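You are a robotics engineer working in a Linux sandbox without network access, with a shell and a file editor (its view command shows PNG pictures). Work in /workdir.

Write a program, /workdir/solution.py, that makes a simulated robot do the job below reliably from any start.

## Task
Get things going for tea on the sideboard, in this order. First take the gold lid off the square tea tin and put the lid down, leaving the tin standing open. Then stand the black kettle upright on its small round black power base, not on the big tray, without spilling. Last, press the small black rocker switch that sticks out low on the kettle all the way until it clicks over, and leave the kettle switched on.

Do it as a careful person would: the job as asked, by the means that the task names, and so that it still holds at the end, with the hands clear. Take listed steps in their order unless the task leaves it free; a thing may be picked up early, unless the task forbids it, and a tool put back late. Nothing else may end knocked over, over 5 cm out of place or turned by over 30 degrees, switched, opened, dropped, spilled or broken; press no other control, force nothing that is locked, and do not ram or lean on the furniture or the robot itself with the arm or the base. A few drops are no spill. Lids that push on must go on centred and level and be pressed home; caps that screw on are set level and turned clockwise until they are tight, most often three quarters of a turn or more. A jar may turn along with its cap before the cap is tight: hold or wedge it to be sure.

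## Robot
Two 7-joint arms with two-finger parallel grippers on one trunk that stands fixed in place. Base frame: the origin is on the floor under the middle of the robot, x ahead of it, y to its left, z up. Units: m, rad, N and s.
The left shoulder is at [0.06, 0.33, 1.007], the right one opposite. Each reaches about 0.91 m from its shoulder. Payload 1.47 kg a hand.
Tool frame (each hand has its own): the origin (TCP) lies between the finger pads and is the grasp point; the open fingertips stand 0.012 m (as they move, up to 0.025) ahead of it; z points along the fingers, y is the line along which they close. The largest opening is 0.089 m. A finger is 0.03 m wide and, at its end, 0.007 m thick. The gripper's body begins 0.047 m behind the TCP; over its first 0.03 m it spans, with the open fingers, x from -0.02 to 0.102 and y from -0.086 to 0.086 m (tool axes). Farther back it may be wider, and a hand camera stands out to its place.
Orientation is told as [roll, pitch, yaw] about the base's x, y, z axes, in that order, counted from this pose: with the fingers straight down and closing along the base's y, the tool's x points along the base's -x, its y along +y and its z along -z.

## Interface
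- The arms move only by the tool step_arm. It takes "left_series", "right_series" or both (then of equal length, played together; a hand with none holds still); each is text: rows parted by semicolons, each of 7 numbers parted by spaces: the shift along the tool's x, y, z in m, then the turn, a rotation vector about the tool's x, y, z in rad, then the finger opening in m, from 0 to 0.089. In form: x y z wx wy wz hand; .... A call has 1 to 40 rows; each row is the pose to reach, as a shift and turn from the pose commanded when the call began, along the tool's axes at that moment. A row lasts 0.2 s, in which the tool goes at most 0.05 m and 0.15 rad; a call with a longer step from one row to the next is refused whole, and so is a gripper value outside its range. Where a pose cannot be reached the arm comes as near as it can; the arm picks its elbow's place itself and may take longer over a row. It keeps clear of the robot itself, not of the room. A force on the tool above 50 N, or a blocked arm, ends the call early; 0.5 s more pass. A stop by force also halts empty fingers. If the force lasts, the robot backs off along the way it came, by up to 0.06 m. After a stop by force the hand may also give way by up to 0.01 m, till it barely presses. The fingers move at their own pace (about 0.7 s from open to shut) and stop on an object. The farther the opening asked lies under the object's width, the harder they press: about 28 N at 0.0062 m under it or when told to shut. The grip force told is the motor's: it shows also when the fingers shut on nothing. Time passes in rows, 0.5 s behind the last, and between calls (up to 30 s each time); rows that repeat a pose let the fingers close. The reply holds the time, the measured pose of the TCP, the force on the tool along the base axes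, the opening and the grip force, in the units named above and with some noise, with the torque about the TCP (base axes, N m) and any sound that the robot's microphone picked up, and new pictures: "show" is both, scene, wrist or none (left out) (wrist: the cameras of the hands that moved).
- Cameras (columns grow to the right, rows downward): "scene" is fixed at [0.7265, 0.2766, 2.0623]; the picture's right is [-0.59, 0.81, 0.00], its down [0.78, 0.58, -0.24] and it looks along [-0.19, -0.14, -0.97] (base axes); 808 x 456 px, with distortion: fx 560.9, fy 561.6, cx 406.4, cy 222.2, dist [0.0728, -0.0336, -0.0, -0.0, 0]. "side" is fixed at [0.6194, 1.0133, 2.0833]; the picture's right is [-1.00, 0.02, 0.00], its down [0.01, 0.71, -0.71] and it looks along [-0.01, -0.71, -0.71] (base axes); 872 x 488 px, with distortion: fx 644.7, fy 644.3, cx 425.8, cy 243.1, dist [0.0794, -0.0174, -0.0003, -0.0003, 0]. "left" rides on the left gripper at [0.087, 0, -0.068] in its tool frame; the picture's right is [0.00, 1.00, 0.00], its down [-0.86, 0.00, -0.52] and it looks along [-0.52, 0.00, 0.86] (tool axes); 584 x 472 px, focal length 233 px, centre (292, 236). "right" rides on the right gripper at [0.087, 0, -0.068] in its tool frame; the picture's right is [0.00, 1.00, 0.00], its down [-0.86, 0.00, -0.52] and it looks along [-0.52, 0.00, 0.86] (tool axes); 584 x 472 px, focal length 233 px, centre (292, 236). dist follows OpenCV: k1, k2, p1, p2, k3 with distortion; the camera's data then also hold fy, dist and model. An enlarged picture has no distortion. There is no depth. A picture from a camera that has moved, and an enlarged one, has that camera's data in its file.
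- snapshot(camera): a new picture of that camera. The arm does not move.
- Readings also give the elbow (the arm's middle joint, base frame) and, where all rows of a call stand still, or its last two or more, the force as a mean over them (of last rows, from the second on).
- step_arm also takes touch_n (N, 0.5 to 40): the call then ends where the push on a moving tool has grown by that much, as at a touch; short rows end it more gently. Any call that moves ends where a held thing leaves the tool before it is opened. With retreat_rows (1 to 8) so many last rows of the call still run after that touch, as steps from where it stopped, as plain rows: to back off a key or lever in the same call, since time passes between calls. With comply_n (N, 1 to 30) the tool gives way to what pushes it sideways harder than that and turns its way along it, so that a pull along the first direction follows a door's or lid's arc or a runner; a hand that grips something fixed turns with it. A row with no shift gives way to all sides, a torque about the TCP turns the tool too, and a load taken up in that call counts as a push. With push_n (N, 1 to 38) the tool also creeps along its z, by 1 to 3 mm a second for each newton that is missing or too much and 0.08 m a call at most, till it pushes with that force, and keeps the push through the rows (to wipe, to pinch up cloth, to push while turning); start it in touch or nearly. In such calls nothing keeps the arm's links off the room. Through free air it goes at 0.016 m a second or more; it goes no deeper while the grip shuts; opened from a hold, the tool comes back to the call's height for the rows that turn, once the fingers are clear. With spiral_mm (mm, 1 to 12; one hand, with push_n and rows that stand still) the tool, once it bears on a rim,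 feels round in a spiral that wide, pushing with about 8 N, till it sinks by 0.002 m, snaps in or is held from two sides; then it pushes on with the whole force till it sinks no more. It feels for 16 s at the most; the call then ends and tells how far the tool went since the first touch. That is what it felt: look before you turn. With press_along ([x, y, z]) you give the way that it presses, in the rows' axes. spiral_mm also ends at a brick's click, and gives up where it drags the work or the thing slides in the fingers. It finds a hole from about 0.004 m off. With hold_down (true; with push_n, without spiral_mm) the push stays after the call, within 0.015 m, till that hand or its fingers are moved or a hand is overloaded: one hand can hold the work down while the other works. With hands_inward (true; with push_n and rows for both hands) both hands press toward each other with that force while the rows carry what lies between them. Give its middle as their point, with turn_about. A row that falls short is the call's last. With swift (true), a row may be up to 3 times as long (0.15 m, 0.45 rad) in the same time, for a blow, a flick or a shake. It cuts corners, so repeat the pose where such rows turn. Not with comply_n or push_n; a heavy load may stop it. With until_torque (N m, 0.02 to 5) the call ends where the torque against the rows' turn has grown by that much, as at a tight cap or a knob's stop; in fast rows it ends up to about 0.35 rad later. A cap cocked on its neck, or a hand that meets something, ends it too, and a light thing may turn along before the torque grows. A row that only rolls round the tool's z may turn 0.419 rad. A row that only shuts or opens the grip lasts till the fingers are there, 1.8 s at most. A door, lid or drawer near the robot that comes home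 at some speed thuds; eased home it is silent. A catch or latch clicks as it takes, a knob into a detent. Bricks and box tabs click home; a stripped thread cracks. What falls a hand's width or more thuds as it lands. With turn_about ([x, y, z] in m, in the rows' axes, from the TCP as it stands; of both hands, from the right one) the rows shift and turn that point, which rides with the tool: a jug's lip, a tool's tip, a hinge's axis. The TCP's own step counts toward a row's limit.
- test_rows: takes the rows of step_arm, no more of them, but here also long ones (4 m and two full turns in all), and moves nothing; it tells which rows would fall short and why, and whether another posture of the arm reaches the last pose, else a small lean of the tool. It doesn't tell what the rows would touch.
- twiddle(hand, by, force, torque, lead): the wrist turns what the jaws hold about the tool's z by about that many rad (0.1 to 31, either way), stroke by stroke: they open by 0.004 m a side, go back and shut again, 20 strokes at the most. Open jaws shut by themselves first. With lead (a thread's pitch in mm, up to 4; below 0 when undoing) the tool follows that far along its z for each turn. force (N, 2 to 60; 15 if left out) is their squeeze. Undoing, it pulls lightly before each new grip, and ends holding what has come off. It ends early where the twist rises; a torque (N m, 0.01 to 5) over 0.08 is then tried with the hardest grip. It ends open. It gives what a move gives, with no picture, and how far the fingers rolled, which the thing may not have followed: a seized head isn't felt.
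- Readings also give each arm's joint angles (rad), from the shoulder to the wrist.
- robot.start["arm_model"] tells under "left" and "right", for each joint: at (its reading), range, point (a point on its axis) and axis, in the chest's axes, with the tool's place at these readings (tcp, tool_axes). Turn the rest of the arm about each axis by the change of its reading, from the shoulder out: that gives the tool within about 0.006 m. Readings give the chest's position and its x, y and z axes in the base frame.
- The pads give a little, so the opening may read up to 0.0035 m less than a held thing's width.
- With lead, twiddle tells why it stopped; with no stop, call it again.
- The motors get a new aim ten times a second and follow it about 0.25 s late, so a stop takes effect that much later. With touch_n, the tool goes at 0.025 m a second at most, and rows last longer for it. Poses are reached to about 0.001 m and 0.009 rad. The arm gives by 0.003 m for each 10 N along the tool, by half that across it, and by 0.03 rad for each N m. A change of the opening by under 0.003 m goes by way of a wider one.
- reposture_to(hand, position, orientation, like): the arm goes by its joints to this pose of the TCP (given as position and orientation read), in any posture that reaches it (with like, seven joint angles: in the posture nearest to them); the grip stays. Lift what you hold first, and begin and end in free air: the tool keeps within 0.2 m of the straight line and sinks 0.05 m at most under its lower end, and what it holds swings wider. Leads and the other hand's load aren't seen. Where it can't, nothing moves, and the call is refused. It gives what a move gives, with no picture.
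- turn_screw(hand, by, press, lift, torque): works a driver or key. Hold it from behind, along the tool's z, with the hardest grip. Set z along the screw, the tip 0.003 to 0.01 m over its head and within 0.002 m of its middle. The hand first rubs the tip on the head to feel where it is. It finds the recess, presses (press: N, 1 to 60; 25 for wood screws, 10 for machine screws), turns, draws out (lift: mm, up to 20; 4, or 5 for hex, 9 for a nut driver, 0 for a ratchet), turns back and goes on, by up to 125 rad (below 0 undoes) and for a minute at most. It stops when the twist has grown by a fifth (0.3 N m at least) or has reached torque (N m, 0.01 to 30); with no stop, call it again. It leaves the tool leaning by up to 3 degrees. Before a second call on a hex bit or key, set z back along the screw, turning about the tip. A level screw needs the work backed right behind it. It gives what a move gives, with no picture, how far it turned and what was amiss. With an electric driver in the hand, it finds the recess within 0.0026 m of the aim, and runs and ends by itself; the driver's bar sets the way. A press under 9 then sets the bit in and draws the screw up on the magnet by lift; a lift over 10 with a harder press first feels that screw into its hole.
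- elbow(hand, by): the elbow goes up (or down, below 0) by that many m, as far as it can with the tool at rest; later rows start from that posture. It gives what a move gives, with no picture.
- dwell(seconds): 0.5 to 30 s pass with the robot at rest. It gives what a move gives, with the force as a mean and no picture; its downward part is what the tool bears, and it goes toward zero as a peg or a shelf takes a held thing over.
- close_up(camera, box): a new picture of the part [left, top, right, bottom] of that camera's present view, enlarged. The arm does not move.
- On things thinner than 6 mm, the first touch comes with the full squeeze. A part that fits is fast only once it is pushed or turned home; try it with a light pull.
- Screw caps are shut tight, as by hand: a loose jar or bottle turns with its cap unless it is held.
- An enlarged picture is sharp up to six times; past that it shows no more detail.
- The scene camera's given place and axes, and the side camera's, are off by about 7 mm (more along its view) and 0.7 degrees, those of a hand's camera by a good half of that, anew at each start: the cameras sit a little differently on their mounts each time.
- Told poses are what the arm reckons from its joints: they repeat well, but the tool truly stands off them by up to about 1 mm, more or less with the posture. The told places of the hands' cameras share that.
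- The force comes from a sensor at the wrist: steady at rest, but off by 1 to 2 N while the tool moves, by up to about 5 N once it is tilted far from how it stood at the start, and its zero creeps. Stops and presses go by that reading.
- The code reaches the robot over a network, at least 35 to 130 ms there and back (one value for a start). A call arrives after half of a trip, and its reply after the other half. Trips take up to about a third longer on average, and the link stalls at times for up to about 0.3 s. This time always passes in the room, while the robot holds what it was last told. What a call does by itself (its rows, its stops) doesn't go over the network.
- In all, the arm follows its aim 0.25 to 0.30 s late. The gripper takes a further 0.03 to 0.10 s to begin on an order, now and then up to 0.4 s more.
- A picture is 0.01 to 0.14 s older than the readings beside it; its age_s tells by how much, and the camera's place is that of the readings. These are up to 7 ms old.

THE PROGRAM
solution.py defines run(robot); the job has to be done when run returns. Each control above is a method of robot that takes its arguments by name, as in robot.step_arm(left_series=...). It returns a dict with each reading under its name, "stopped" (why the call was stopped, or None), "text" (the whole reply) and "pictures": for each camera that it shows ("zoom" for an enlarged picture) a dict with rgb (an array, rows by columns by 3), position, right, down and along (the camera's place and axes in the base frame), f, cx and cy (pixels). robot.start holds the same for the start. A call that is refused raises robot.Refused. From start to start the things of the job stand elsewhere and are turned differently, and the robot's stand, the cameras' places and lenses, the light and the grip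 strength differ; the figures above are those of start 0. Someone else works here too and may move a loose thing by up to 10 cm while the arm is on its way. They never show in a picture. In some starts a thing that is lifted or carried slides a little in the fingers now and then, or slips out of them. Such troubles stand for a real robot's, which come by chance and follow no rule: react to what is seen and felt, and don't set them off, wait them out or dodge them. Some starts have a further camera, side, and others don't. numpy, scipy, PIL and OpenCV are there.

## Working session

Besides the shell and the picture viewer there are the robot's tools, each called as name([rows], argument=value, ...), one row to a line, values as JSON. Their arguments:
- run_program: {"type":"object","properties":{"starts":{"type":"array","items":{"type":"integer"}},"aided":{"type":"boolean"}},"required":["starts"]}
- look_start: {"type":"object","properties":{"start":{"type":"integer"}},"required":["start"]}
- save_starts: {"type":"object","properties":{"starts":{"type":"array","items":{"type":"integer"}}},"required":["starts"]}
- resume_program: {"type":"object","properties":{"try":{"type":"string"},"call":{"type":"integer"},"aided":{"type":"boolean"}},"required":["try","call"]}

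Start 0 reads:
clock: 0.0
left_position: [0.3561, 0.5994, 1.2054]
left_orientation: [-0.002, -0.002, -0.002]
left_wrist_force: [0.0, 0.0, 0.0]
left_moment: [0.0, 0.0, 0.0]
left_gripper_width: 0.0888
left_finger_force: 0.1
left_joint angles: [-0.571, -0.161, -0.145, 1.518, -0.021, 1.782, 2.423]
left_elbow: [0.0599, 0.3389, 1.3052]
right_position: [0.3499, -0.1763, 1.13]
right_orientation: [0.0, -0.003, -0.001]
right_wrist_force: [0.0, 0.0, 0.0]
right_moment: [0.0, 0.0, 0.0]
right_gripper_width: 0.0888
right_finger_force: 0.0
right_joint angles: [1.197, -0.569, -0.476, 2.018, -0.253, 1.635, -2.372]
right_elbow: [0.0391, -0.4491, 1.279]
chest position: [-0.0, -0.0, 1.0071]
chest axes: [[1.0, -0.0004, 0.0], [0.0004, 1.0, 0.0], [0.0, 0.0, 1.0]]
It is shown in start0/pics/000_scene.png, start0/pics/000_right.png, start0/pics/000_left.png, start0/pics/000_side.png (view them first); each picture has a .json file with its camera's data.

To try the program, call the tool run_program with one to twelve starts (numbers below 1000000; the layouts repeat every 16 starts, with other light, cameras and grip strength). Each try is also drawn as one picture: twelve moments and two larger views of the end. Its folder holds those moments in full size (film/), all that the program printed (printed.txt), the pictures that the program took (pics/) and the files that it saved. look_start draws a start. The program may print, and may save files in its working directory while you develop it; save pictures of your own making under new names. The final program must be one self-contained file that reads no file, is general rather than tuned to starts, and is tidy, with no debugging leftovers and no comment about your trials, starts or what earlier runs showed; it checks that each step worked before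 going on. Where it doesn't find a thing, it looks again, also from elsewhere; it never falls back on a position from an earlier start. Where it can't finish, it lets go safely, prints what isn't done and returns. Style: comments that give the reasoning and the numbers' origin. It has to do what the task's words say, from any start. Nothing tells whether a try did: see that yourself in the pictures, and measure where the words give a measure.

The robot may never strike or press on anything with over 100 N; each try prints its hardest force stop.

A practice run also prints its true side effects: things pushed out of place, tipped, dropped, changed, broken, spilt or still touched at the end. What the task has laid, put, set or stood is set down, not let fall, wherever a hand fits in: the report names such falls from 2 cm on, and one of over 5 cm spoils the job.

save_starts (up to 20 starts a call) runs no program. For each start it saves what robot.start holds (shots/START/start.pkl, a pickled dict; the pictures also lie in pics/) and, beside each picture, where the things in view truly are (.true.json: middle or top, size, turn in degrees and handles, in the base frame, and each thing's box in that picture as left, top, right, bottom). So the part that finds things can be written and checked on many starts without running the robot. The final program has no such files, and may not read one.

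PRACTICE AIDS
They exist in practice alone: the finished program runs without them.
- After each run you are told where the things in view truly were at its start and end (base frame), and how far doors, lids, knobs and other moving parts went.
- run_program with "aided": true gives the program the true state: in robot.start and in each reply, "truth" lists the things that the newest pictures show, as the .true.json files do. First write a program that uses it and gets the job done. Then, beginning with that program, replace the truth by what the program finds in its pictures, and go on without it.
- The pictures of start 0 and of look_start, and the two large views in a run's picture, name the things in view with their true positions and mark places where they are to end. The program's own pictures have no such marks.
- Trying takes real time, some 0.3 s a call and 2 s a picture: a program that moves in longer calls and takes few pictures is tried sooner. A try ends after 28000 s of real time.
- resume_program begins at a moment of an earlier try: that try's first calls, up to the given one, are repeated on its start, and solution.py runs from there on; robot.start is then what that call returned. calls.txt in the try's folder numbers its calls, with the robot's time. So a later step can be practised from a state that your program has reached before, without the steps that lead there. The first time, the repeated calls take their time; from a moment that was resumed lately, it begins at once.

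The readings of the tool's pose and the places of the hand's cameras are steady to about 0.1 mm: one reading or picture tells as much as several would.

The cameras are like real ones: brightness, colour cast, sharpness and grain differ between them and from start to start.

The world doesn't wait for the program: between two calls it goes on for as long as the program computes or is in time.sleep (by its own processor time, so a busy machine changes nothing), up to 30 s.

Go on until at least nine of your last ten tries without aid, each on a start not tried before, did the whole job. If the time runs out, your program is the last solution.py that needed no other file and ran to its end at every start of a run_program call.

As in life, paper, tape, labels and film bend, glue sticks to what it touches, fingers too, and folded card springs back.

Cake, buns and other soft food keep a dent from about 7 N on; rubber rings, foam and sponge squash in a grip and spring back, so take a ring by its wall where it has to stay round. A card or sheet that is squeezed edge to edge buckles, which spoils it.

```bash
cd /workdir; ls -laR . | head -50; cat start0/pics/*.json; nproc; free -g; python3 -c "import cv2, scipy, numpy; print(cv2.__version__, scipy.__version__, numpy.__version__)"
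```

```text
.:
total 16
drwxr-xr-x  4 agent agent 4096 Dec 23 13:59 .
drwxr-xr-x 22 root  root  4096 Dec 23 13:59 ..
drwxr-xr-x  2 agent agent 4096 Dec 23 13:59 pics
drwxr-xr-x  3 agent agent 4096 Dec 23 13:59 start0

./pics:
total 8
drwxr-xr-x 2 agent agent 4096 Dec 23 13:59 .
drwxr-xr-x 4 agent agent 4096 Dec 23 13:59 ..

./start0:
total 12
drwxr-xr-x 3 agent agent 4096 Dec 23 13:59 .
drwxr-xr-x 4 agent agent 4096 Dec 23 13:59 ..
drwxr-xr-x 2 agent agent 4096 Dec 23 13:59 pics

./start0/pics:
total 1792
drwxr-xr-x 2 agent agent   4096 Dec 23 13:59 .
drwxr-xr-x 3 agent agent   4096 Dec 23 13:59 ..
-rw-r--r-- 1 agent agent    197 Jan  1  1970 000_left.json
-rw-r--r-- 1 agent agent 323014 Jan  1  1970 000_left.png
-rw-r--r-- 1 agent agent    198 Jan  1  1970 000_right.json
-rw-r--r-- 1 agent agent 401453 Jan  1  1970 000_right.png
-rw-r--r-- 1 agent agent    270 Jan  1  1970 000_scene.json
-rw-r--r-- 1 agent agent 529261 Jan  1  1970 000_scene.png
-rw-r--r-- 1 agent agent    276 Jan  1  1970 000_side.json
-rw-r--r-- 1 agent agent 547702 Jan  1  1970 000_side.png
{"position": [0.2693, 0.5992, 1.2735], "right": [0.0014, 1.0, -0.0007], "down": [0.8551, -0.0009, 0.5185], "along": [0.5185, -0.0013, -0.8551], "f": 232.6, "cx": 292.0, "cy": 236.0, "age_s": 0.047}{"position": [0.2622, -0.1763, 1.1978], "right": [0.0019, 1.0, -0.0007], "down": [0.8544, -0.0013, 0.5196], "along": [0.5196, -0.0015, -0.8544], "f": 232.6, "cx": 292.0, "cy": 236.0, "age_s": 0.038}{"position": [0.7265, 0.2766, 2.0623], "right": [-0.5923, 0.8057, 0.0], "down": [0.7823, 0.5752, -0.239], "along": [-0.1926, -0.1416, -0.971], "f": 560.9, "cx": 406.4, "cy": 222.2, "fy": 561.6, "dist": [0.0728, -0.0336, -0.0, -0.0, 0], "model": "radial", "age_s": 0.032}{"position": [0.6194, 1.0133, 2.0833], "right": [-0.9998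, 0.0198, 0.0], "down": [0.014, 0.7073, -0.7068], "along": [-0.014, -0.7066, -0.7074], "f": 644.7, "cx": 425.8, "cy": 243.1, "fy": 644.3, "dist": [0.0794, -0.0174, -0.0003, -0.0003, 0], "model": "radial", "age_s": 0.053}2
               total        used        free      shared  buff/cache   available
Mem:               3           0           3           0           0           3
Swap:              0           0           0
4.12.0 1.16.1 2.3.5
```

View /workdir/start0/pics/000_scene.png

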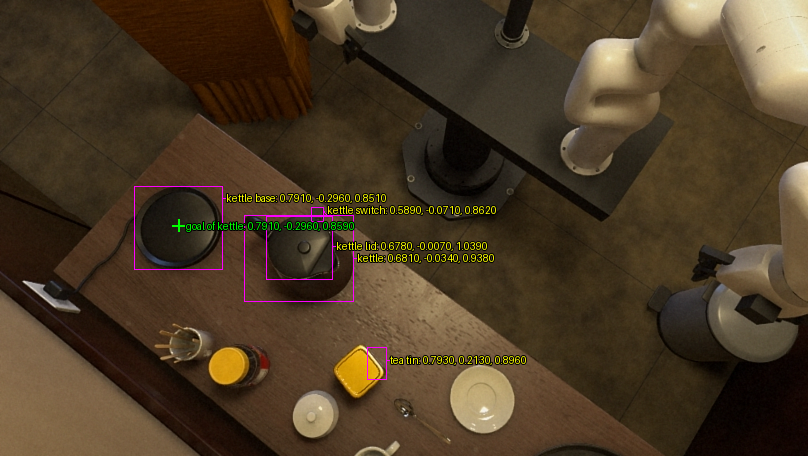

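View /workdir/start0/pics/000_side.png

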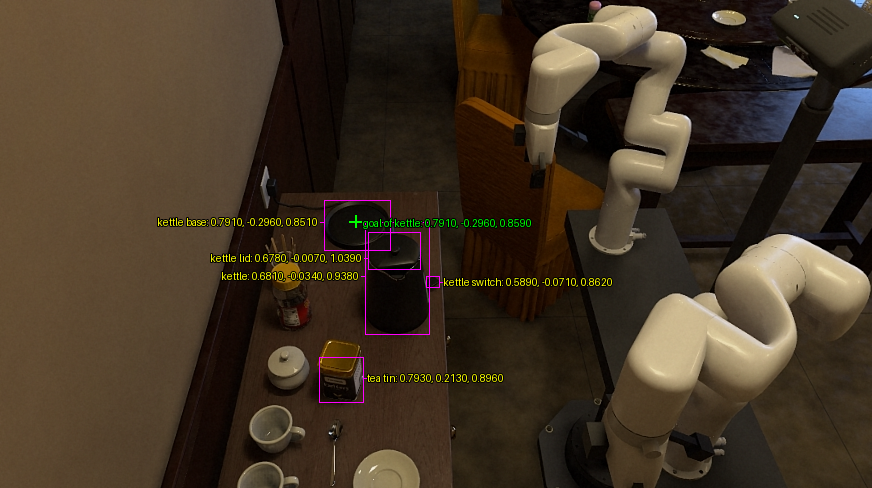

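View /workdir/start0/pics/000_left.png

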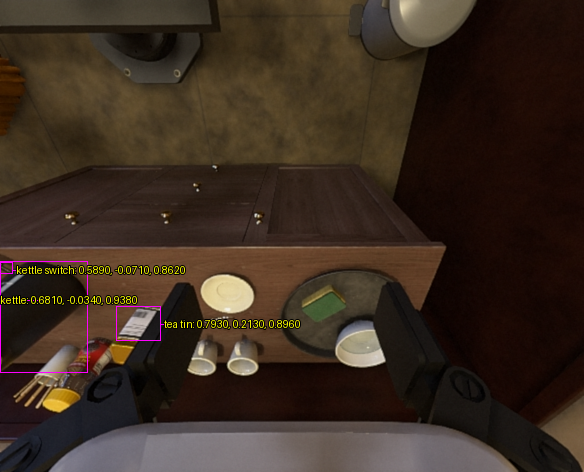

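View /workdir/start0/pics/000_right.png

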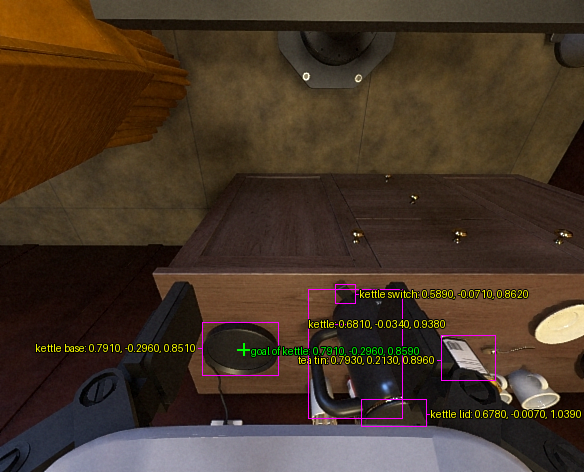

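save_starts(starts=[0,1,2,3,4,5,6,7,8,9,10,11,12,13,14,15,16,17,18,19])

```text
shots/0: start.pkl, pics/000_scene.true.json, pics/000_right.true.json, pics/000_left.true.json, pics/000_side.true.json
shots/1: start.pkl, pics/000_scene.true.json, pics/000_right.true.json, pics/000_left.true.json, pics/000_side.true.json
shots/2: start.pkl, pics/000_scene.true.json, pics/000_right.true.json, pics/000_left.true.json, pics/000_side.true.json
shots/3: start.pkl, pics/000_scene.true.json, pics/000_right.true.json, pics/000_left.true.json, pics/000_side.true.json
shots/4: start.pkl, pics/000_scene.true.json, pics/000_right.true.json, pics/000_left.true.json, pics/000_side.true.json
shots/5: start.pkl, pics/000_scene.true.json, pics/000_right.true.json, pics/000_left.true.json, pics/000_side.true.json
shots/6: start.pkl, pics/000_scene.true.json, pics/000_right.true.json, pics/000_left.true.json, pics/000_side.true.json
shots/7: start.pkl, pics/000_scene.true.json, pics/000_right.true.json, pics/000_left.true.json, pics/000_side.true.json
shots/8: start.pkl, pics/000_scene.true.json, pics/000_right.true.json, pics/000_left.true.json, pics/000_side.true.json
shots/9: start.pkl, pics/000_scene.true.json, pics/000_right.true.json, pics/000_left.true.json, pics/000_side.true.json
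shots/10: start.pkl, pics/000_scene.true.json, pics/000_right.true.json, pics/000_left.true.json, pics/000_side.true.json
shots/11: start.pkl, pics/000_scene.true.json, pics/000_right.true.json, pics/000_left.true.json, pics/000_side.true.json
shots/12: start.pkl, pics/000_scene.true.json, pics/000_right.true.json, pics/000_left.true.json, pics/000_side.true.json
shots/13: start.pkl, pics/000_scene.true.json, pics/000_right.true.json, pics/000_left.true.json, pics/000_side.true.json
shots/14: start.pkl, pics/000_scene.true.json, pics/000_right.true.json, pics/000_left.true.json, pics/000_side.true.json
shots/15: start.pkl, pics/000_scene.true.json, pics/000_right.true.json, pics/000_left.true.json, pics/000_side.true.json
shots/16: start.pkl, pics/000_scene.true.json, pics/000_right.true.json, pics/000_left.true.json, pics/000_side.true.json
shots/17: start.pkl, pics/000_scene.true.json, pics/000_right.true.json, pics/000_left.true.json, pics/000_side.true.json
shots/18: start.pkl, pics/000_scene.true.json, pics/000_right.true.json, pics/000_left.true.json, pics/000_side.true.json
shots/19: start.pkl, pics/000_scene.true.json, pics/000_right.true.json, pics/000_left.true.json, pics/000_side.true.json
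```

```bash
cd /workdir; ls shots/0/pics; for c in scene side left right; do echo $c; cat shots/0/pics/000_$c.true.json; echo; done; python3 -c "
import pickle
s=pickle.load(open('shots/0/start.pkl','rb'))
for k,v in s.items():
    if k=='pictures':
        for c,p in v.items(): print(c,{a:(b if a!='rgb' else b.shape) for a,b in p.items()})
    else: print(k,repr(v))
"
```

```text
000_left.json
000_left.png
000_left.true.json
000_right.json
000_right.png
000_right.true.json
000_scene.json
000_scene.png
000_scene.true.json
000_side.json
000_side.png
000_side.true.json
scene
{"time_s": 0.0, "things": [{"name": "tea tin", "centre": [0.793, 0.213, 0.896], "size": [0.074, 0.074, 0.113], "yaw": 167.0, "tilt": 0, "foot_top_z": [0.84, 0.953], "box": [367, 347, 386, 379]}, {"name": "kettle", "centre": [0.681, -0.034, 0.938], "size": [0.219, 0.156, 0.196], "yaw": -82.0, "tilt": 0, "foot_top_z": [0.84, 1.036], "handles": [[0.694, -0.127, 0.953]], "box": [244, 215, 353, 301]}, {"name": "kettle base", "centre": [0.791, -0.296, 0.851], "size": [0.179, 0.179, 0.023], "yaw": -149.0, "tilt": 0, "foot_top_z": [0.84, 0.863], "box": [134, 186, 222, 269]}, {"name": "kettle switch", "centre": [0.589, -0.071, 0.862], "handles": [[0.585, -0.074, 0.866]], "moves": "turns", "axis": [0.61, -0.79, 0.0], "pivot": [0.62, -0.047, 0.862], "now": -0.0, "shut_open": [0.0, 14.0], "box": [311, 207, 323, 221]}, {"name": "kettle lid", "centre": [0.678, -0.007, 1.039], "handles": [[0.675, 0.009, 1.062]], "moves": "turns", "axis": [0.99, 0.13, 0.0], "pivot": [0.685, -0.064, 1.039], "now": -0.0, "shut_open": [0.0, 82.0], "box": [266, 216, 332, 279]}]}
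side
{"time_s": 0.0, "things": [{"name": "tea tin", "centre": [0.793, 0.213, 0.896], "size": [0.074, 0.074, 0.113], "yaw": 167.0, "tilt": 0, "foot_top_z": [0.84, 0.953], "box": [319, 357, 363, 402]}, {"name": "kettle", "centre": [0.681, -0.034, 0.938], "size": [0.219, 0.156, 0.196], "yaw": -82.0, "tilt": 0, "foot_top_z": [0.84, 1.036], "handles": [[0.694, -0.127, 0.953]], "box": [365, 222, 429, 334]}, {"name": "kettle base", "centre": [0.791, -0.296, 0.851], "size": [0.179, 0.179, 0.023], "yaw": -149.0, "tilt": 0, "foot_top_z": [0.84, 0.863], "box": [324, 200, 390, 250]}, {"name": "kettle switch", "centre": [0.589, -0.071, 0.862], "handles": [[0.585, -0.074, 0.866]], "moves": "turns", "axis": [0.61, -0.79, 0.0], "pivot": [0.62, -0.047, 0.862], "now": -0.0, "shut_open": [0.0, 14.0], "box": [426, 276, 439, 287]}, {"name": "kettle lid", "centre": [0.678, -0.007, 1.039], "handles": [[0.675, 0.009, 1.062]], "moves": "turns", "axis": [0.99, 0.13, 0.0], "pivot": [0.685, -0.064, 1.039], "now": -0.0, "shut_open": [0.0, 82.0], "box": [368, 232, 420, 269]}]}
left
{"time_s": 0.0, "things": [{"name": "tea tin", "centre": [0.793, 0.213, 0.896], "size": [0.074, 0.074, 0.113], "yaw": 167.0, "tilt": 0, "foot_top_z": [0.84, 0.953], "box": [116, 306, 160, 340]}, {"name": "kettle", "centre": [0.681, -0.034, 0.938], "size": [0.219, 0.156, 0.196], "yaw": -82.0, "tilt": 0, "foot_top_z": [0.84, 1.036], "handles": [[0.694, -0.127, 0.953]], "box": [0, 261, 87, 372]}, {"name": "kettle base", "centre": [0.791, -0.296, 0.851], "size": [0.179, 0.179, 0.023], "yaw": -149.0, "tilt": 0, "foot_top_z": [0.84, 0.863]}, {"name": "kettle switch", "centre": [0.589, -0.071, 0.862], "handles": [[0.585, -0.074, 0.866]], "moves": "turns", "axis": [0.61, -0.79, 0.0], "pivot": [0.62, -0.047, 0.862], "now": -0.0, "shut_open":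 [0.0, 14.0], "box": [0, 262, 12, 273]}, {"name": "kettle lid", "centre": [0.678, -0.007, 1.039], "handles": [[0.675, 0.009, 1.062]], "moves": "turns", "axis": [0.99, 0.13, 0.0], "pivot": [0.685, -0.064, 1.039], "now": -0.0, "shut_open": [0.0, 82.0]}]}
right
{"time_s": 0.0, "things": [{"name": "tea tin", "centre": [0.793, 0.213, 0.896], "size": [0.074, 0.074, 0.113], "yaw": 167.0, "tilt": 0, "foot_top_z": [0.84, 0.953], "box": [441, 335, 495, 380]}, {"name": "kettle", "centre": [0.681, -0.034, 0.938], "size": [0.219, 0.156, 0.196], "yaw": -82.0, "tilt": 0, "foot_top_z": [0.84, 1.036], "handles": [[0.694, -0.127, 0.953]], "box": [308, 289, 402, 418]}, {"name": "kettle base", "centre": [0.791, -0.296, 0.851], "size": [0.179, 0.179, 0.023], "yaw": -149.0, "tilt": 0, "foot_top_z": [0.84, 0.863], "box": [202, 322, 278, 375]}, {"name": "kettle switch", "centre": [0.589, -0.071, 0.862], "handles": [[0.585, -0.074, 0.866]], "moves": "turns", "axis": [0.61, -0.79, 0.0], "pivot": [0.62, -0.047, 0.862], "now": -0.0, "shut_open": [0.0, 14.0], "box": [335, 284, 355, 303]}, {"name": "kettle lid", "centre": [0.678, -0.007, 1.039], "handles": [[0.675, 0.009, 1.062]], "moves": "turns", "axis": [0.99, 0.13, 0.0], "pivot": [0.685, -0.064, 1.039], "now": -0.0, "shut_open": [0.0, 82.0], "box": [361, 399, 426, 426]}]}
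stopped None
text 'clock: 0.0\nleft_position: [0.3561, 0.5994, 1.2054]\nleft_orientation: [-0.002, -0.002, -0.002]\nleft_wrist_force: [0.0, 0.0, 0.0]\nleft_moment: [0.0, 0.0, 0.0]\nleft_gripper_width: 0.0888\nleft_finger_force: 0.1\nleft_joint angles: [-0.571, -0.161, -0.145, 1.518, -0.021, 1.782, 2.423]\nleft_elbow: [0.0599, 0.3389, 1.3052]\nright_position: [0.3499, -0.1763, 1.13]\nright_orientation: [0.0, -0.003, -0.001]\nright_wrist_force: [0.0, 0.0, 0.0]\nright_moment: [0.0, 0.0, 0.0]\nright_gripper_width: 0.0888\nright_finger_force: 0.0\nright_joint angles: [1.197, -0.569, -0.476, 2.018, -0.253, 1.635, -2.372]\nright_elbow: [0.0391, -0.4491, 1.279]\nchest position: [-0.0, -0.0, 1.0071]\nchest axes: [[1.0, -0.0004, 0.0], [0.0004, 1.0, 0.0], [0.0, 0.0, 1.0]]'
clock 0.0
left_position [0.3561, 0.5994, 1.2054]
left_orientation [-0.002, -0.002, -0.002]
left_wrist_force [0.0, 0.0, 0.0]
left_moment [0.0, 0.0, 0.0]
left_gripper_width 0.0888
left_finger_force 0.1
left_joint angles [-0.571, -0.161, -0.145, 1.518, -0.021, 1.782, 2.423]
left_elbow [0.0599, 0.3389, 1.3052]
right_position [0.3499, -0.1763, 1.13]
right_orientation [0.0, -0.003, -0.001]
right_wrist_force [0.0, 0.0, 0.0]
right_moment [0.0, 0.0, 0.0]
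right_gripper_width 0.0888
right_finger_force 0.0
right_joint angles [1.197, -0.569, -0.476, 2.018, -0.253, 1.635, -2.372]
right_elbow [0.0391, -0.4491, 1.279]
chest position [-0.0, -0.0, 1.0071]
chest axes [[1.0, -0.0004, 0.0], [0.0004, 1.0, 0.0], [0.0, 0.0, 1.0]]
scene {'position': array([0.7265, 0.2766, 2.0623]), 'right': array([-0.5923,  0.8057,  0.    ]), 'down': array([ 0.7823,  0.5752, -0.239 ]), 'along': array([-0.1926, -0.1416, -0.971 ]), 'f': 560.9, 'cx': 406.4, 'cy': 222.2, 'fy': 561.6, 'dist': array([ 0.0728, -0.0336, -0.    , -0.    ,  0.    ]), 'model': 'radial', 'age_s': 0.032, 'rgb': (456, 808, 3)}
right {'position': array([ 0.2622, -0.1763,  1.1978]), 'right': array([ 1.9e-03,  1.0e+00, -7.0e-04]), 'down': array([ 0.8544, -0.0013,  0.5196]), 'along': array([ 0.5196, -0.0015, -0.8544]), 'f': 232.6, 'cx': 292.0, 'cy': 236.0, 'age_s': 0.038, 'rgb': (472, 584, 3)}
left {'position': array([0.2693, 0.5992, 1.2735]), 'right': array([ 1.4e-03,  1.0e+00, -7.0e-04]), 'down': array([ 0.8551, -0.0009,  0.5185]), 'along': array([ 0.5185, -0.0013, -0.8551]), 'f': 232.6, 'cx': 292.0, 'cy': 236.0, 'age_s': 0.047, 'rgb': (472, 584, 3)}
side {'position': array([0.6194, 1.0133, 2.0833]), 'right': array([-0.9998,  0.0198,  0.    ]), 'down': array([ 0.014 ,  0.7073, -0.7068]), 'along': array([-0.014 , -0.7066, -0.7074]), 'f': 644.7, 'cx': 425.8, 'cy': 243.1, 'fy': 644.3, 'dist': array([ 0.0794, -0.0174, -0.0003, -0.0003,  0.    ]), 'model': 'radial', 'age_s': 0.053, 'rgb': (488, 872, 3)}
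arm_model {'left': {'at': [-0.57072, -0.16092, -0.14434, 1.51809, -0.02182, 1.78216, 2.42287], 'range': [[-3.05433, 3.05433], [-2.02458, 2.05949], [-3.05433, 3.05433], [-0.05236, 3.15905], [-3.05433, 3.05433], [-1.65806, 3.10669], [-3.05433, 3.05433]], 'point': [[0.06, 0.33, 0.0], [0.06, 0.33, 0.0], [0.0205, 0.3046, 0.2892], [0.0596, 0.3387, 0.2975], [0.2983, 0.5497, 0.4453], [0.2983, 0.5497, 0.4453], [0.3556, 0.5996, 0.3483]], 'axis': [[0.0, 0.0, -1.0], [-0.5403, 0.8415, 0.0], [0.1348, 0.0865, -0.9871], [-0.6541, 0.7561, -0.023], [-0.7362, -0.6433, -0.2102], [-0.6577, 0.7533, -0.0017], [-0.0014, 0.0011, 1.0]], 'slides': [False, False, False, False, False, False, False], 'tcp': [0.3559, 0.5994, 0.1985], 'tool_axes': [[-1.0, 0.0009, -0.0014], [0.0009, 1.0, -0.0011], [0.0014, -0.0011, -1.0]]}, 'right': {'at': [1.1973, -0.56863, -0.47735, 2.01812, -0.25325, 1.63607, -2.3712], 'range': [[-3.05433, 3.05433], [-2.02458, 2.05949], [-3.05433, 3.05433], [-0.05236, 3.15905], [-3.05433, 3.05433], [-1.65806, 3.10669], [-3.05433, 3.05433]], 'point': [[0.06, -0.33, 0.0], [0.06, -0.33, 0.0], [0.0024, -0.4769, 0.2469], [0.0392, -0.4491, 0.272], [0.2945, -0.2287, 0.3698], [0.2945, -0.2287, 0.3698], [0.3494, -0.1759, 0.2729]], 'axis': [[0.0, 0.0, 1.0], [-0.931, 0.3649, 0.0], [-0.1965, -0.5014, 0.8426], [-0.6857, 0.6845, 0.2474], [0.7169, 0.694, 0.0667], [-0.6955, 0.7186, -0.0026], [0.0029, -0.0009, -1.0]], 'slides': [False, False, False, False, False, False, False], 'tcp': [0.3498, -0.1761, 0.1231], 'tool_axes': [[-1.0, 0.0014, -0.0029], [0.0014, 1.0, -0.0009], [0.0029, -0.0009, -1.0]]}}
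```

```bash
cd /workdir; mkdir -p dev; cat > dev/summ.py <<'E'
import pickle,json,glob,numpy as np,sys,os
def truth(i):
    T={}
    for f in glob.glob(f'/workdir/shots/{i}/pics/*.true.json'):
        for t in json.load(open(f))['things']: T[t['name']]=t
    return T
if __name__=='__main__':
  for i in sorted(int(d) for d in os.listdir('shots')):
    s=pickle.load(open(f'shots/{i}/start.pkl','rb'));T=truth(i)
    print(i,list(s['pictures']),s['chest position'],s['left_position'],s['right_position'],s['pictures']['scene']['position'],s['pictures']['scene']['rgb'].shape,s['pictures']['scene']['f'],s['pictures']['left']['f'],s['pictures']['left']['rgb'].shape)
    for n,t in T.items():
        print('    ',n,{k:v for k,v in t.items() if k not in('name','box','moves','tilt','now')})
E
python3 dev/summ.py
```

```text
0 ['scene', 'right', 'left', 'side'] [-0.0, -0.0, 1.0071] [0.3561, 0.5994, 1.2054] [0.3499, -0.1763, 1.13] [0.7265 0.2766 2.0623] (456, 808, 3) 560.9 232.6 (472, 584, 3)
     tea tin {'centre': [0.793, 0.213, 0.896], 'size': [0.074, 0.074, 0.113], 'yaw': 167.0, 'foot_top_z': [0.84, 0.953]}
     kettle {'centre': [0.681, -0.034, 0.938], 'size': [0.219, 0.156, 0.196], 'yaw': -82.0, 'foot_top_z': [0.84, 1.036], 'handles': [[0.694, -0.127, 0.953]]}
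     kettle base {'centre': [0.791, -0.296, 0.851], 'size': [0.179, 0.179, 0.023], 'yaw': -149.0, 'foot_top_z': [0.84, 0.863]}
     kettle switch {'centre': [0.589, -0.071, 0.862], 'handles': [[0.585, -0.074, 0.866]], 'axis': [0.61, -0.79, 0.0], 'pivot': [0.62, -0.047, 0.862], 'shut_open': [0.0, 14.0]}
     kettle lid {'centre': [0.678, -0.007, 1.039], 'handles': [[0.675, 0.009, 1.062]], 'axis': [0.99, 0.13, 0.0], 'pivot': [0.685, -0.064, 1.039], 'shut_open': [0.0, 82.0]}
1 ['scene', 'right', 'left', 'side'] [0.0, 0.0001, 1.0071] [0.3145, 0.6395, 1.2084] [0.385, -0.0716, 1.1531] [0.5427 0.1926 2.0884] (456, 808, 3) 531.8 232.6 (472, 584, 3)
     tea tin {'centre': [0.682, 0.281, 0.896], 'size': [0.074, 0.074, 0.113], 'yaw': -136.0, 'foot_top_z': [0.84, 0.953]}
     kettle {'centre': [0.64, 0.037, 0.938], 'size': [0.219, 0.156, 0.196], 'yaw': 143.0, 'foot_top_z': [0.84, 1.036], 'handles': [[0.565, 0.093, 0.953]]}
     kettle base {'centre': [0.757, -0.306, 0.851], 'size': [0.179, 0.179, 0.023], 'yaw': -90.0, 'foot_top_z': [0.84, 0.863]}
     kettle switch {'centre': [0.679, 0.128, 0.862], 'handles': [[0.679, 0.133, 0.866]], 'axis': [-0.99, 0.12, 0.0], 'pivot': [0.674, 0.089, 0.862], 'shut_open': [0.0, 14.0]}
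     kettle lid {'centre': [0.662, 0.019, 1.039], 'handles': [[0.675, 0.01, 1.062]], 'axis': [-0.6, -0.8, 0.0], 'pivot': [0.616, 0.055, 1.039], 'shut_open': [0.0, 82.0]}
2 ['scene', 'right', 'left', 'side'] [0.0001, 0.0001, 1.007] [0.3126, 0.6406, 1.1248] [0.3756, -0.1118, 1.2063] [0.3227 0.2739 2.0251] (456, 808, 3) 614.5 232.6 (472, 584, 3)
     tea tin {'centre': [0.635, 0.286, 0.896], 'size': [0.074, 0.074, 0.113], 'yaw': -106.0, 'foot_top_z': [0.84, 0.953]}
     kettle {'centre': [0.674, 0.055, 0.938], 'size': [0.219, 0.156, 0.196], 'yaw': -103.0, 'foot_top_z': [0.84, 1.036], 'handles': [[0.652, -0.036, 0.953]]}
     kettle base {'centre': [0.791, -0.241, 0.851], 'size': [0.179, 0.179, 0.023], 'yaw': -27.0, 'foot_top_z': [0.84, 0.863]}
     kettle switch {'centre': [0.574, 0.054, 0.862], 'handles': [[0.57, 0.052, 0.866]], 'axis': [0.29, -0.96, 0.0], 'pivot': [0.612, 0.065, 0.862], 'shut_open': [0.0, 14.0]}
     kettle lid {'centre': [0.681, 0.082, 1.039], 'handles': [[0.684, 0.098, 1.062]], 'axis': [0.97, -0.23, 0.0], 'pivot': [0.667, 0.026, 1.039], 'shut_open': [0.0, 82.0]}
3 ['scene', 'right', 'left', 'side'] [0.0, -0.0002, 1.007] [0.3673, 0.1357, 1.2127] [0.3552, -0.165, 1.1773] [ 0.3504 -0.1256  1.8524] (456, 808, 3) 614.5 232.6 (472, 584, 3)
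     tea tin {'centre': [0.718, 0.164, 0.896], 'size': [0.074, 0.074, 0.113], 'yaw': -65.0, 'foot_top_z': [0.84, 0.953]}
     kettle {'centre': [0.669, -0.023, 0.938], 'size': [0.219, 0.156, 0.196], 'yaw': -169.0, 'foot_top_z': [0.84, 1.036], 'handles': [[0.577, -0.042, 0.953]]}
     kettle base {'centre': [0.853, -0.325, 0.851], 'size': [0.179, 0.179, 0.023], 'yaw': -119.0, 'foot_top_z': [0.84, 0.863]}
     kettle switch {'centre': [0.627, 0.067, 0.862], 'handles': [[0.624, 0.07, 0.866]], 'axis': [-0.75, -0.66, 0.0], 'pivot': [0.653, 0.037, 0.862], 'shut_open': [0.0, 14.0]}
     kettle lid {'centre': [0.697, -0.018, 1.039], 'handles': [[0.713, -0.015, 1.062]], 'axis': [0.19, -0.98, 0.0], 'pivot': [0.64, -0.029, 1.039], 'shut_open': [0.0, 82.0]}
     lid {'centre': [0.718, 0.164, 0.947], 'size': [0.082, 0.082, 0.018], 'yaw': -65.0, 'foot_top_z': [0.938, 0.956]}
4 ['scene', 'right', 'left', 'side'] [0.0001, 0.0, 1.007] [0.353, 0.1694, 1.178] [0.3713, -0.1242, 1.1843] [ 0.489  -0.363   1.8793] (456, 808, 3) 536.3 232.6 (472, 584, 3)
     tea tin {'centre': [0.629, 0.122, 0.896], 'size': [0.074, 0.074, 0.113], 'yaw': -88.0, 'foot_top_z': [0.84, 0.953]}
     kettle {'centre': [0.628, -0.041, 0.938], 'size': [0.219, 0.156, 0.196], 'yaw': -178.0, 'foot_top_z': [0.84, 1.036], 'handles': [[0.534, -0.045, 0.953]]}
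     kettle base {'centre': [0.784, -0.353, 0.851], 'size': [0.179, 0.179, 0.023], 'yaw': -100.0, 'foot_top_z': [0.84, 0.863]}
     kettle switch {'centre': [0.6, 0.054, 0.862], 'handles': [[0.597, 0.058, 0.866]], 'axis': [-0.85, -0.53, 0.0], 'pivot': [0.621, 0.021, 0.862], 'shut_open': [0.0, 14.0]}
     kettle lid {'centre': [0.656, -0.041, 1.039], 'handles': [[0.672, -0.04, 1.062]], 'axis': [0.04, -1.0, 0.0], 'pivot': [0.598, -0.043, 1.039], 'shut_open': [0.0, 82.0]}
     lid {'centre': [0.629, 0.122, 0.947], 'size': [0.082, 0.082, 0.018], 'yaw': -88.0, 'foot_top_z': [0.938, 0.956]}
5 ['scene', 'right', 'left', 'side'] [0.0, -0.0001, 1.0071] [0.3171, 0.6373, 1.1333] [0.3811, -0.0904, 1.2186] [ 0.7287 -0.0381  2.0468] (456, 808, 3) 409.9 232.6 (472, 584, 3)
     tea tin {'centre': [0.622, 0.265, 0.896], 'size': [0.074, 0.074, 0.113], 'yaw': 32.0, 'foot_top_z': [0.84, 0.953]}
     kettle {'centre': [0.65, 0.055, 0.938], 'size': [0.219, 0.156, 0.196], 'yaw': -116.0, 'foot_top_z': [0.84, 1.036], 'handles': [[0.61, -0.029, 0.953]]}
     kettle base {'centre': [0.792, -0.24, 0.851], 'size': [0.179, 0.179, 0.023], 'yaw': 154.0, 'foot_top_z': [0.84, 0.863]}
     kettle switch {'centre': [0.553, 0.076, 0.862], 'handles': [[0.548, 0.075, 0.866]], 'axis': [0.07, -1.0, 0.0], 'pivot': [0.592, 0.078, 0.862], 'shut_open': [0.0, 14.0]}
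     kettle lid {'centre': [0.663, 0.08, 1.039], 'handles': [[0.67, 0.095, 1.062]], 'axis': [0.9, -0.43, 0.0], 'pivot': [0.637, 0.028, 1.039], 'shut_open': [0.0, 82.0]}
6 ['scene', 'right', 'left', 'side'] [0.0001, 0.0001, 1.0071] [0.3446, 0.1865, 1.1825] [0.3641, -0.1445, 1.2131] [ 0.7425 -0.4886  2.1556] (456, 808, 3) 589.1 232.6 (472, 584, 3)
     tea tin {'centre': [0.719, 0.21, 0.896], 'size': [0.074, 0.074, 0.113], 'yaw': 155.0, 'foot_top_z': [0.84, 0.953]}
     kettle {'centre': [0.696, -0.041, 0.938], 'size': [0.219, 0.156, 0.196], 'yaw': -111.0, 'foot_top_z': [0.84, 1.036], 'handles': [[0.662, -0.128, 0.953]]}
     kettle base {'centre': [0.792, -0.291, 0.851], 'size': [0.179, 0.179, 0.023], 'yaw': 166.0, 'foot_top_z': [0.84, 0.863]}
     kettle switch {'centre': [0.597, -0.028, 0.862], 'handles': [[0.592, -0.029, 0.866]], 'axis': [0.15, -0.99, 0.0], 'pivot': [0.636, -0.022, 0.862], 'shut_open': [0.0, 14.0]}
     kettle lid {'centre': [0.706, -0.015, 1.039], 'handles': [[0.712, 0.001, 1.062]], 'axis': [0.93, -0.36, 0.0], 'pivot': [0.685, -0.069, 1.039], 'shut_open': [0.0, 82.0]}
     lid {'centre': [0.719, 0.21, 0.947], 'size': [0.082, 0.082, 0.018], 'yaw': 155.0, 'foot_top_z': [0.938, 0.956]}
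7 ['scene', 'right', 'left', 'side'] [-0.0001, -0.0, 1.0069] [0.3594, 0.1568, 1.1704] [0.3786, -0.0986, 1.2088] [ 0.51   -0.2501  1.9177] (456, 808, 3) 482.4 232.6 (472, 584, 3)
     tea tin {'centre': [0.58, 0.306, 0.896], 'size': [0.074, 0.074, 0.113], 'yaw': -31.0, 'foot_top_z': [0.84, 0.953]}
     kettle {'centre': [0.663, 0.014, 0.938], 'size': [0.219, 0.156, 0.196], 'yaw': 108.0, 'foot_top_z': [0.84, 1.036], 'handles': [[0.635, 0.103, 0.953]]}
     kettle base {'centre': [0.764, -0.363, 0.851], 'size': [0.179, 0.179, 0.023], 'yaw': -107.0, 'foot_top_z': [0.84, 0.863]}
     kettle switch {'centre': [0.748, 0.066, 0.862], 'handles': [[0.752, 0.069, 0.866]], 'axis': [-0.74, 0.68, 0.0], 'pivot': [0.722, 0.037, 0.862], 'shut_open': [0.0, 14.0]}
     lid {'centre': [0.58, 0.306, 0.947], 'size': [0.082, 0.082, 0.018], 'yaw': -31.0, 'foot_top_z': [0.938, 0.956]}
     kettle lid {'centre': [0.671, -0.013, 1.039], 'handles': [[0.677, -0.029, 1.062]], 'axis': [-0.95, -0.3, 0.0], 'pivot': [0.654, 0.042, 1.039], 'shut_open': [0.0, 82.0]}
8 ['scene', 'right', 'left', 'side'] [0.0, 0.0001, 1.007] [0.3253, 0.6303, 1.1387] [0.3754, -0.1103, 1.1968] [0.6899 0.2698 2.0613] (456, 808, 3) 614.5 232.6 (472, 584, 3)
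     tea tin {'centre': [0.696, 0.193, 0.896], 'size': [0.074, 0.074, 0.113], 'yaw': -119.0, 'foot_top_z': [0.84, 0.953]}
     kettle {'centre': [0.639, 0.0, 0.938], 'size': [0.219, 0.156, 0.196], 'yaw': 180.0, 'foot_top_z': [0.84, 1.036], 'handles': [[0.545, 0.0, 0.953]]}
     kettle base {'centre': [0.791, -0.291, 0.851], 'size': [0.179, 0.179, 0.023], 'yaw': 175.0, 'foot_top_z': [0.84, 0.863]}
     kettle switch {'centre': [0.615, 0.096, 0.862], 'handles': [[0.612, 0.101, 0.866]], 'axis': [-0.87, -0.5, 0.0], 'pivot': [0.634, 0.062, 0.862], 'shut_open': [0.0, 14.0]}
     kettle lid {'centre': [0.667, -0.001, 1.039], 'handles': [[0.683, 0.0, 1.062]], 'axis': [0.0, -1.0, 0.0], 'pivot': [0.608, 0.0, 1.039], 'shut_open': [0.0, 82.0]}
     sponge {'centre': [0.672, 0.68, 0.86], 'corners': [[0.678, 0.626, 0.861], [0.724, 0.665, 0.847], [0.666, 0.733, 0.847], [0.621, 0.695, 0.847]], 'top_z': 0.876}
9 ['scene', 'right', 'left', 'side'] [-0.0, 0.0001, 1.0071] [0.3417, 0.6146, 1.174] [0.367, -0.1371, 1.1212] [0.7876 0.1807 2.0399] (456, 808, 3) 535.4 232.6 (472, 584, 3)
     tea tin {'centre': [0.651, 0.258, 0.896], 'size': [0.074, 0.074, 0.113], 'yaw': 159.0, 'foot_top_z': [0.84, 0.953]}
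     kettle {'centre': [0.623, 0.017, 0.938], 'size': [0.219, 0.156, 0.196], 'yaw': -75.0, 'foot_top_z': [0.84, 1.036], 'handles': [[0.648, -0.073, 0.953]]}
     kettle base {'centre': [0.791, -0.291, 0.851], 'size': [0.179, 0.179, 0.023], 'yaw': -171.0, 'foot_top_z': [0.84, 0.863]}
     kettle switch {'centre': [0.537, -0.031, 0.862], 'handles': [[0.533, -0.035, 0.866]], 'axis': [0.71, -0.71, 0.0], 'pivot': [0.564, -0.003, 0.862], 'shut_open': [0.0, 14.0]}
     kettle lid {'centre': [0.616, 0.045, 1.039], 'handles': [[0.612, 0.06, 1.062]], 'axis': [0.96, 0.26, 0.0], 'pivot': [0.631, -0.012, 1.039], 'shut_open': [0.0, 82.0]}
10 ['scene', 'right', 'left', 'side'] [-0.0, -0.0001, 1.0069] [0.4042, 0.2249, 1.1246] [0.372, -0.1234, 1.1531] [ 0.3477 -0.0202  1.859 ] (456, 808, 3) 504.7 232.6 (472, 584, 3)
     tea tin {'centre': [0.571, 0.152, 0.896], 'size': [0.074, 0.074, 0.113], 'yaw': -64.0, 'foot_top_z': [0.84, 0.953]}
     kettle {'centre': [0.639, -0.05, 0.938], 'size': [0.219, 0.156, 0.196], 'yaw': -180.0, 'foot_top_z': [0.84, 1.036], 'handles': [[0.545, -0.05, 0.953]]}
     kettle base {'centre': [0.844, -0.351, 0.851], 'size': [0.179, 0.179, 0.023], 'yaw': 8.0, 'foot_top_z': [0.84, 0.863]}
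     kettle switch {'centre': [0.615, 0.047, 0.862], 'handles': [[0.612, 0.051, 0.866]], 'axis': [-0.87, -0.5, 0.0], 'pivot': [0.634, 0.013, 0.862], 'shut_open': [0.0, 14.0]}
     lid {'centre': [0.571, 0.152, 0.947], 'size': [0.082, 0.082, 0.018], 'yaw': -64.0, 'foot_top_z': [0.938, 0.956]}
     kettle lid {'centre': [0.667, -0.051, 1.039], 'handles': [[0.683, -0.05, 1.062]], 'axis': [0.0, -1.0, 0.0], 'pivot': [0.608, -0.05, 1.039], 'shut_open': [0.0, 82.0]}
     saucer {'centre': [0.642, 0.39, 0.85], 'size': [0.13, 0.13, 0.02], 'yaw': -180.0, 'foot_top_z': [0.84, 0.86]}
11 ['scene', 'right', 'left', 'side'] [0.0, 0.0001, 1.0069] [0.3694, 0.1295, 1.1844] [0.3488, -0.1775, 1.12] [ 0.5544 -0.257   1.9176] (456, 808, 3) 559.8 232.6 (472, 584, 3)
     tea tin {'centre': [0.577, 0.201, 0.896], 'size': [0.074, 0.074, 0.113], 'yaw': -82.0, 'foot_top_z': [0.84, 0.953]}
     kettle {'centre': [0.646, 0.025, 0.938], 'size': [0.219, 0.156, 0.196], 'yaw': 14.0, 'foot_top_z': [0.84, 1.036], 'handles': [[0.737, 0.048, 0.953]]}
     kettle base {'centre': [0.85, -0.311, 0.851], 'size': [0.179, 0.179, 0.023], 'yaw': 115.0, 'foot_top_z': [0.84, 0.863]}
     kettle switch {'centre': [0.694, -0.063, 0.862], 'handles': [[0.697, -0.066, 0.866]], 'axis': [0.71, 0.7, 0.0], 'pivot': [0.667, -0.035, 0.862], 'shut_open': [0.0, 14.0]}
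     kettle lid {'centre': [0.619, 0.018, 1.039], 'handles': [[0.604, 0.014, 1.062]], 'axis': [-0.25, 0.97, 0.0], 'pivot': [0.676, 0.032, 1.039], 'shut_open': [0.0, 82.0]}
     lid {'centre': [0.577, 0.201, 0.947], 'size': [0.082, 0.082, 0.018], 'yaw': -82.0, 'foot_top_z': [0.938, 0.956]}
12 ['scene', 'right', 'left', 'side'] [-0.0, -0.0001, 1.007] [0.3583, 0.1567, 1.1402] [0.354, -0.1666, 1.2266] [ 0.7405 -0.0057  1.8983] (456, 808, 3) 522.7 232.6 (472, 584, 3)
     tea tin {'centre': [0.578, 0.209, 0.896], 'size': [0.074, 0.074, 0.113], 'yaw': 132.0, 'foot_top_z': [0.84, 0.953]}
     kettle {'centre': [0.681, -0.005, 0.938], 'size': [0.219, 0.156, 0.196], 'yaw': -5.0, 'foot_top_z': [0.84, 1.036], 'handles': [[0.775, -0.013, 0.953]]}
     kettle base {'centre': [0.791, -0.291, 0.851], 'size': [0.179, 0.179, 0.023], 'yaw': -19.0, 'foot_top_z': [0.84, 0.863]}
     kettle switch {'centre': [0.697, -0.103, 0.862], 'handles': [[0.699, -0.108, 0.866]], 'axis': [0.91, 0.42, 0.0], 'pivot': [0.68, -0.068, 0.862], 'shut_open': [0.0, 14.0]}
     lid {'centre': [0.578, 0.209, 0.947], 'size': [0.082, 0.082, 0.018], 'yaw': 132.0, 'foot_top_z': [0.938, 0.956]}
     kettle lid {'centre': [0.653, -0.002, 1.039], 'handles': [[0.637, -0.001, 1.062]], 'axis': [0.09, 1.0, 0.0], 'pivot': [0.711, -0.008, 1.039], 'shut_open': [0.0, 82.0]}
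13 ['scene', 'right', 'left', 'side'] [-0.0001, 0.0002, 1.007] [0.314, 0.6395, 1.1401] [0.3774, -0.1039, 1.1467] [0.6061 0.2867 2.0911] (456, 808, 3) 512.4 232.6 (472, 584, 3)
     tea tin {'centre': [0.65, 0.305, 0.896], 'size': [0.074, 0.074, 0.113], 'yaw': -69.0, 'foot_top_z': [0.84, 0.953]}
     kettle {'centre': [0.612, 0.018, 0.938], 'size': [0.219, 0.156, 0.196], 'yaw': -171.0, 'foot_top_z': [0.84, 1.036], 'handles': [[0.52, 0.003, 0.953]]}
     kettle base {'centre': [0.796, -0.334, 0.851], 'size': [0.179, 0.179, 0.023], 'yaw': -101.0, 'foot_top_z': [0.84, 0.863]}
     kettle switch {'centre': [0.573, 0.109, 0.862], 'handles': [[0.569, 0.113, 0.866]], 'axis': [-0.78, -0.63, 0.0], 'pivot': [0.597, 0.079, 0.862], 'shut_open': [0.0, 14.0]}
     kettle lid {'centre': [0.64, 0.022, 1.039], 'handles': [[0.656, 0.025, 1.062]], 'axis': [0.16, -0.99, 0.0], 'pivot': [0.582, 0.013, 1.039], 'shut_open': [0.0, 82.0]}
14 ['scene', 'right', 'left', 'side'] [-0.0001, -0.0001, 1.0071] [0.3637, 0.5901, 1.1719] [0.3583, -0.1585, 1.1772] [ 0.3248 -0.0168  1.9653] (456, 808, 3) 524.5 232.6 (472, 584, 3)
     tea tin {'centre': [0.755, 0.282, 0.896], 'size': [0.074, 0.074, 0.113], 'yaw': -3.0, 'foot_top_z': [0.84, 0.953]}
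     kettle {'centre': [0.582, -0.142, 0.938], 'size': [0.219, 0.156, 0.196], 'yaw': -87.0, 'foot_top_z': [0.84, 1.036], 'handles': [[0.587, -0.235, 0.953]]}
     kettle base {'centre': [0.792, -0.241, 0.851], 'size': [0.179, 0.179, 0.023], 'yaw': 4.0, 'foot_top_z': [0.84, 0.863]}
     kettle switch {'centre': [0.487, -0.17, 0.862], 'handles': [[0.483, -0.173, 0.866]], 'axis': [0.54, -0.84, 0.0], 'pivot': [0.52, -0.149, 0.862], 'shut_open': [0.0, 14.0]}
     kettle lid {'centre': [0.582, -0.114, 1.039], 'handles': [[0.58, -0.097, 1.062]], 'axis': [1.0, 0.04, 0.0], 'pivot': [0.584, -0.172, 1.039], 'shut_open': [0.0, 82.0]}
     saucer {'centre': [0.642, 0.49, 0.85], 'size': [0.13, 0.13, 0.02], 'yaw': 180.0, 'foot_top_z': [0.84, 0.86]}
15 ['scene', 'right', 'left', 'side'] [-0.0, -0.0, 1.0068] [0.3763, 0.1069, 1.1843] [0.3437, -0.1877, 1.183] [ 0.8632 -0.2582  1.8396] (456, 808, 3) 437.8 232.6 (472, 584, 3)
     tea tin {'centre': [0.606, 0.188, 0.896], 'size': [0.074, 0.074, 0.113], 'yaw': -175.0, 'foot_top_z': [0.84, 0.953]}
     kettle {'centre': [0.615, -0.079, 0.938], 'size': [0.219, 0.156, 0.196], 'yaw': 84.0, 'foot_top_z': [0.84, 1.036], 'handles': [[0.624, 0.014, 0.953]]}
     kettle base {'centre': [0.788, -0.314, 0.851], 'size': [0.179, 0.179, 0.023], 'yaw': -6.0, 'foot_top_z': [0.84, 0.863]}
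     kettle switch {'centre': [0.714, -0.065, 0.862], 'handles': [[0.718, -0.063, 0.866]], 'axis': [-0.41, 0.91, 0.0], 'pivot': [0.678, -0.081, 0.862], 'shut_open': [0.0, 14.0]}
     kettle lid {'centre': [0.612, -0.107, 1.039], 'handles': [[0.611, -0.123, 1.062]], 'axis': [-1.0, 0.1, 0.0], 'pivot': [0.618, -0.049, 1.039], 'shut_open': [0.0, 82.0]}
     lid {'centre': [0.606, 0.188, 0.947], 'size': [0.082, 0.082, 0.018], 'yaw': -175.0, 'foot_top_z': [0.938, 0.956]}
16 ['scene', 'right', 'left', 'side'] [0.0001, 0.0, 1.0071] [0.3563, 0.5997, 1.2035] [0.342, -0.1902, 1.1422] [0.8327 0.1092 2.0626] (456, 808, 3) 552.5 232.6 (472, 584, 3)
     tea tin {'centre': [0.793, 0.213, 0.896], 'size': [0.074, 0.074, 0.113], 'yaw': 167.0, 'foot_top_z': [0.84, 0.953]}
     kettle {'centre': [0.681, -0.034, 0.938], 'size': [0.219, 0.156, 0.196], 'yaw': -82.0, 'foot_top_z': [0.84, 1.036], 'handles': [[0.694, -0.127, 0.953]]}
     kettle base {'centre': [0.791, -0.296, 0.851], 'size': [0.179, 0.179, 0.023], 'yaw': -149.0, 'foot_top_z': [0.84, 0.863]}
     kettle switch {'centre': [0.589, -0.071, 0.862], 'handles': [[0.585, -0.074, 0.866]], 'axis': [0.61, -0.79, 0.0], 'pivot': [0.62, -0.047, 0.862], 'shut_open': [0.0, 14.0]}
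     kettle lid {'centre': [0.678, -0.007, 1.039], 'handles': [[0.675, 0.009, 1.062]], 'axis': [0.99, 0.13, 0.0], 'pivot': [0.685, -0.064, 1.039], 'shut_open': [0.0, 82.0]}
17 ['scene', 'right', 'left', 'side'] [0.0001, -0.0, 1.007] [0.3262, 0.217, 1.2089] [0.3834, -0.0802, 1.2097] [0.3944 0.0711 1.8729] (456, 808, 3) 517.0 232.6 (472, 584, 3)
     tea tin {'centre': [0.682, 0.281, 0.896], 'size': [0.074, 0.074, 0.113], 'yaw': -136.0, 'foot_top_z': [0.84, 0.953]}
     kettle {'centre': [0.64, 0.037, 0.938], 'size': [0.219, 0.156, 0.196], 'yaw': 143.0, 'foot_top_z': [0.84, 1.036], 'handles': [[0.565, 0.093, 0.953]]}
     kettle base {'centre': [0.757, -0.306, 0.851], 'size': [0.179, 0.179, 0.023], 'yaw': -90.0, 'foot_top_z': [0.84, 0.863]}
     kettle switch {'centre': [0.679, 0.128, 0.862], 'handles': [[0.679, 0.134, 0.866]], 'axis': [-0.99, 0.12, 0.0], 'pivot': [0.674, 0.09, 0.862], 'shut_open': [0.0, 14.0]}
     kettle lid {'centre': [0.662, 0.02, 1.039], 'handles': [[0.675, 0.01, 1.062]], 'axis': [-0.6, -0.8, 0.0], 'pivot': [0.616, 0.055, 1.039], 'shut_open': [0.0, 82.0]}
     lid {'centre': [0.682, 0.281, 0.947], 'size': [0.082, 0.082, 0.018], 'yaw': -136.0, 'foot_top_z': [0.938, 0.956]}
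18 ['scene', 'right', 'left', 'side'] [-0.0, 0.0001, 1.0068] [0.3119, 0.6409, 1.1339] [0.3803, -0.0937, 1.1947] [0.3235 0.1155 2.0355] (456, 808, 3) 614.5 232.6 (472, 584, 3)
     tea tin {'centre': [0.635, 0.286, 0.896], 'size': [0.074, 0.074, 0.113], 'yaw': -106.0, 'foot_top_z': [0.84, 0.953]}
     kettle {'centre': [0.674, 0.055, 0.938], 'size': [0.219, 0.156, 0.196], 'yaw': -103.0, 'foot_top_z': [0.84, 1.036], 'handles': [[0.652, -0.036, 0.953]]}
     kettle base {'centre': [0.791, -0.241, 0.851], 'size': [0.179, 0.179, 0.023], 'yaw': -27.0, 'foot_top_z': [0.84, 0.863]}
     kettle switch {'centre': [0.574, 0.054, 0.862], 'handles': [[0.57, 0.052, 0.866]], 'axis': [0.29, -0.96, 0.0], 'pivot': [0.612, 0.065, 0.862], 'shut_open': [0.0, 14.0]}
     kettle lid {'centre': [0.681, 0.082, 1.039], 'handles': [[0.684, 0.098, 1.062]], 'axis': [0.97, -0.23, 0.0], 'pivot': [0.667, 0.026, 1.039], 'shut_open': [0.0, 82.0]}
19 ['scene', 'right', 'left', 'side'] [0.0001, 0.0, 1.0071] [0.3446, 0.6121, 1.2001] [0.3624, -0.1485, 1.1958] [0.5945 0.3024 2.0969] (456, 808, 3) 614.5 232.6 (472, 584, 3)
     tea tin {'centre': [0.718, 0.164, 0.896], 'size': [0.074, 0.074, 0.113], 'yaw': -65.0, 'foot_top_z': [0.84, 0.953]}
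     kettle {'centre': [0.669, -0.023, 0.938], 'size': [0.219, 0.156, 0.196], 'yaw': -169.0, 'foot_top_z': [0.84, 1.036], 'handles': [[0.577, -0.042, 0.953]]}
     kettle base {'centre': [0.853, -0.325, 0.851], 'size': [0.179, 0.179, 0.023], 'yaw': -119.0, 'foot_top_z': [0.84, 0.863]}
     kettle switch {'centre': [0.627, 0.067, 0.862], 'handles': [[0.624, 0.07, 0.866]], 'axis': [-0.75, -0.66, 0.0], 'pivot': [0.653, 0.037, 0.862], 'shut_open': [0.0, 14.0]}
     kettle lid {'centre': [0.697, -0.018, 1.039], 'handles': [[0.713, -0.015, 1.062]], 'axis': [0.19, -0.98, 0.0], 'pivot': [0.64, -0.029, 1.039], 'shut_open': [0.0, 82.0]}
```

```bash
cd /workdir; python3 -c "
import pickle,cv2,numpy as np
for g in range(2):
  ims=[]
  for i in range(8*g,8*g+8):
    s=pickle.load(open(f'shots/{i}/start.pkl','rb'))
    im=cv2.resize(s['pictures']['scene']['rgb'][...,::-1],(808,456)).copy()
    cv2.putText(im,str(i),(10,30),0,1,(0,255,0),2)
    ims.append(im)
  cv2.imwrite(f'dev/m{g}.jpg',np.vstack([np.hstack(ims[2*r:2*r+2]) for r in range(4)]))
"
```

```text
(no output)
```

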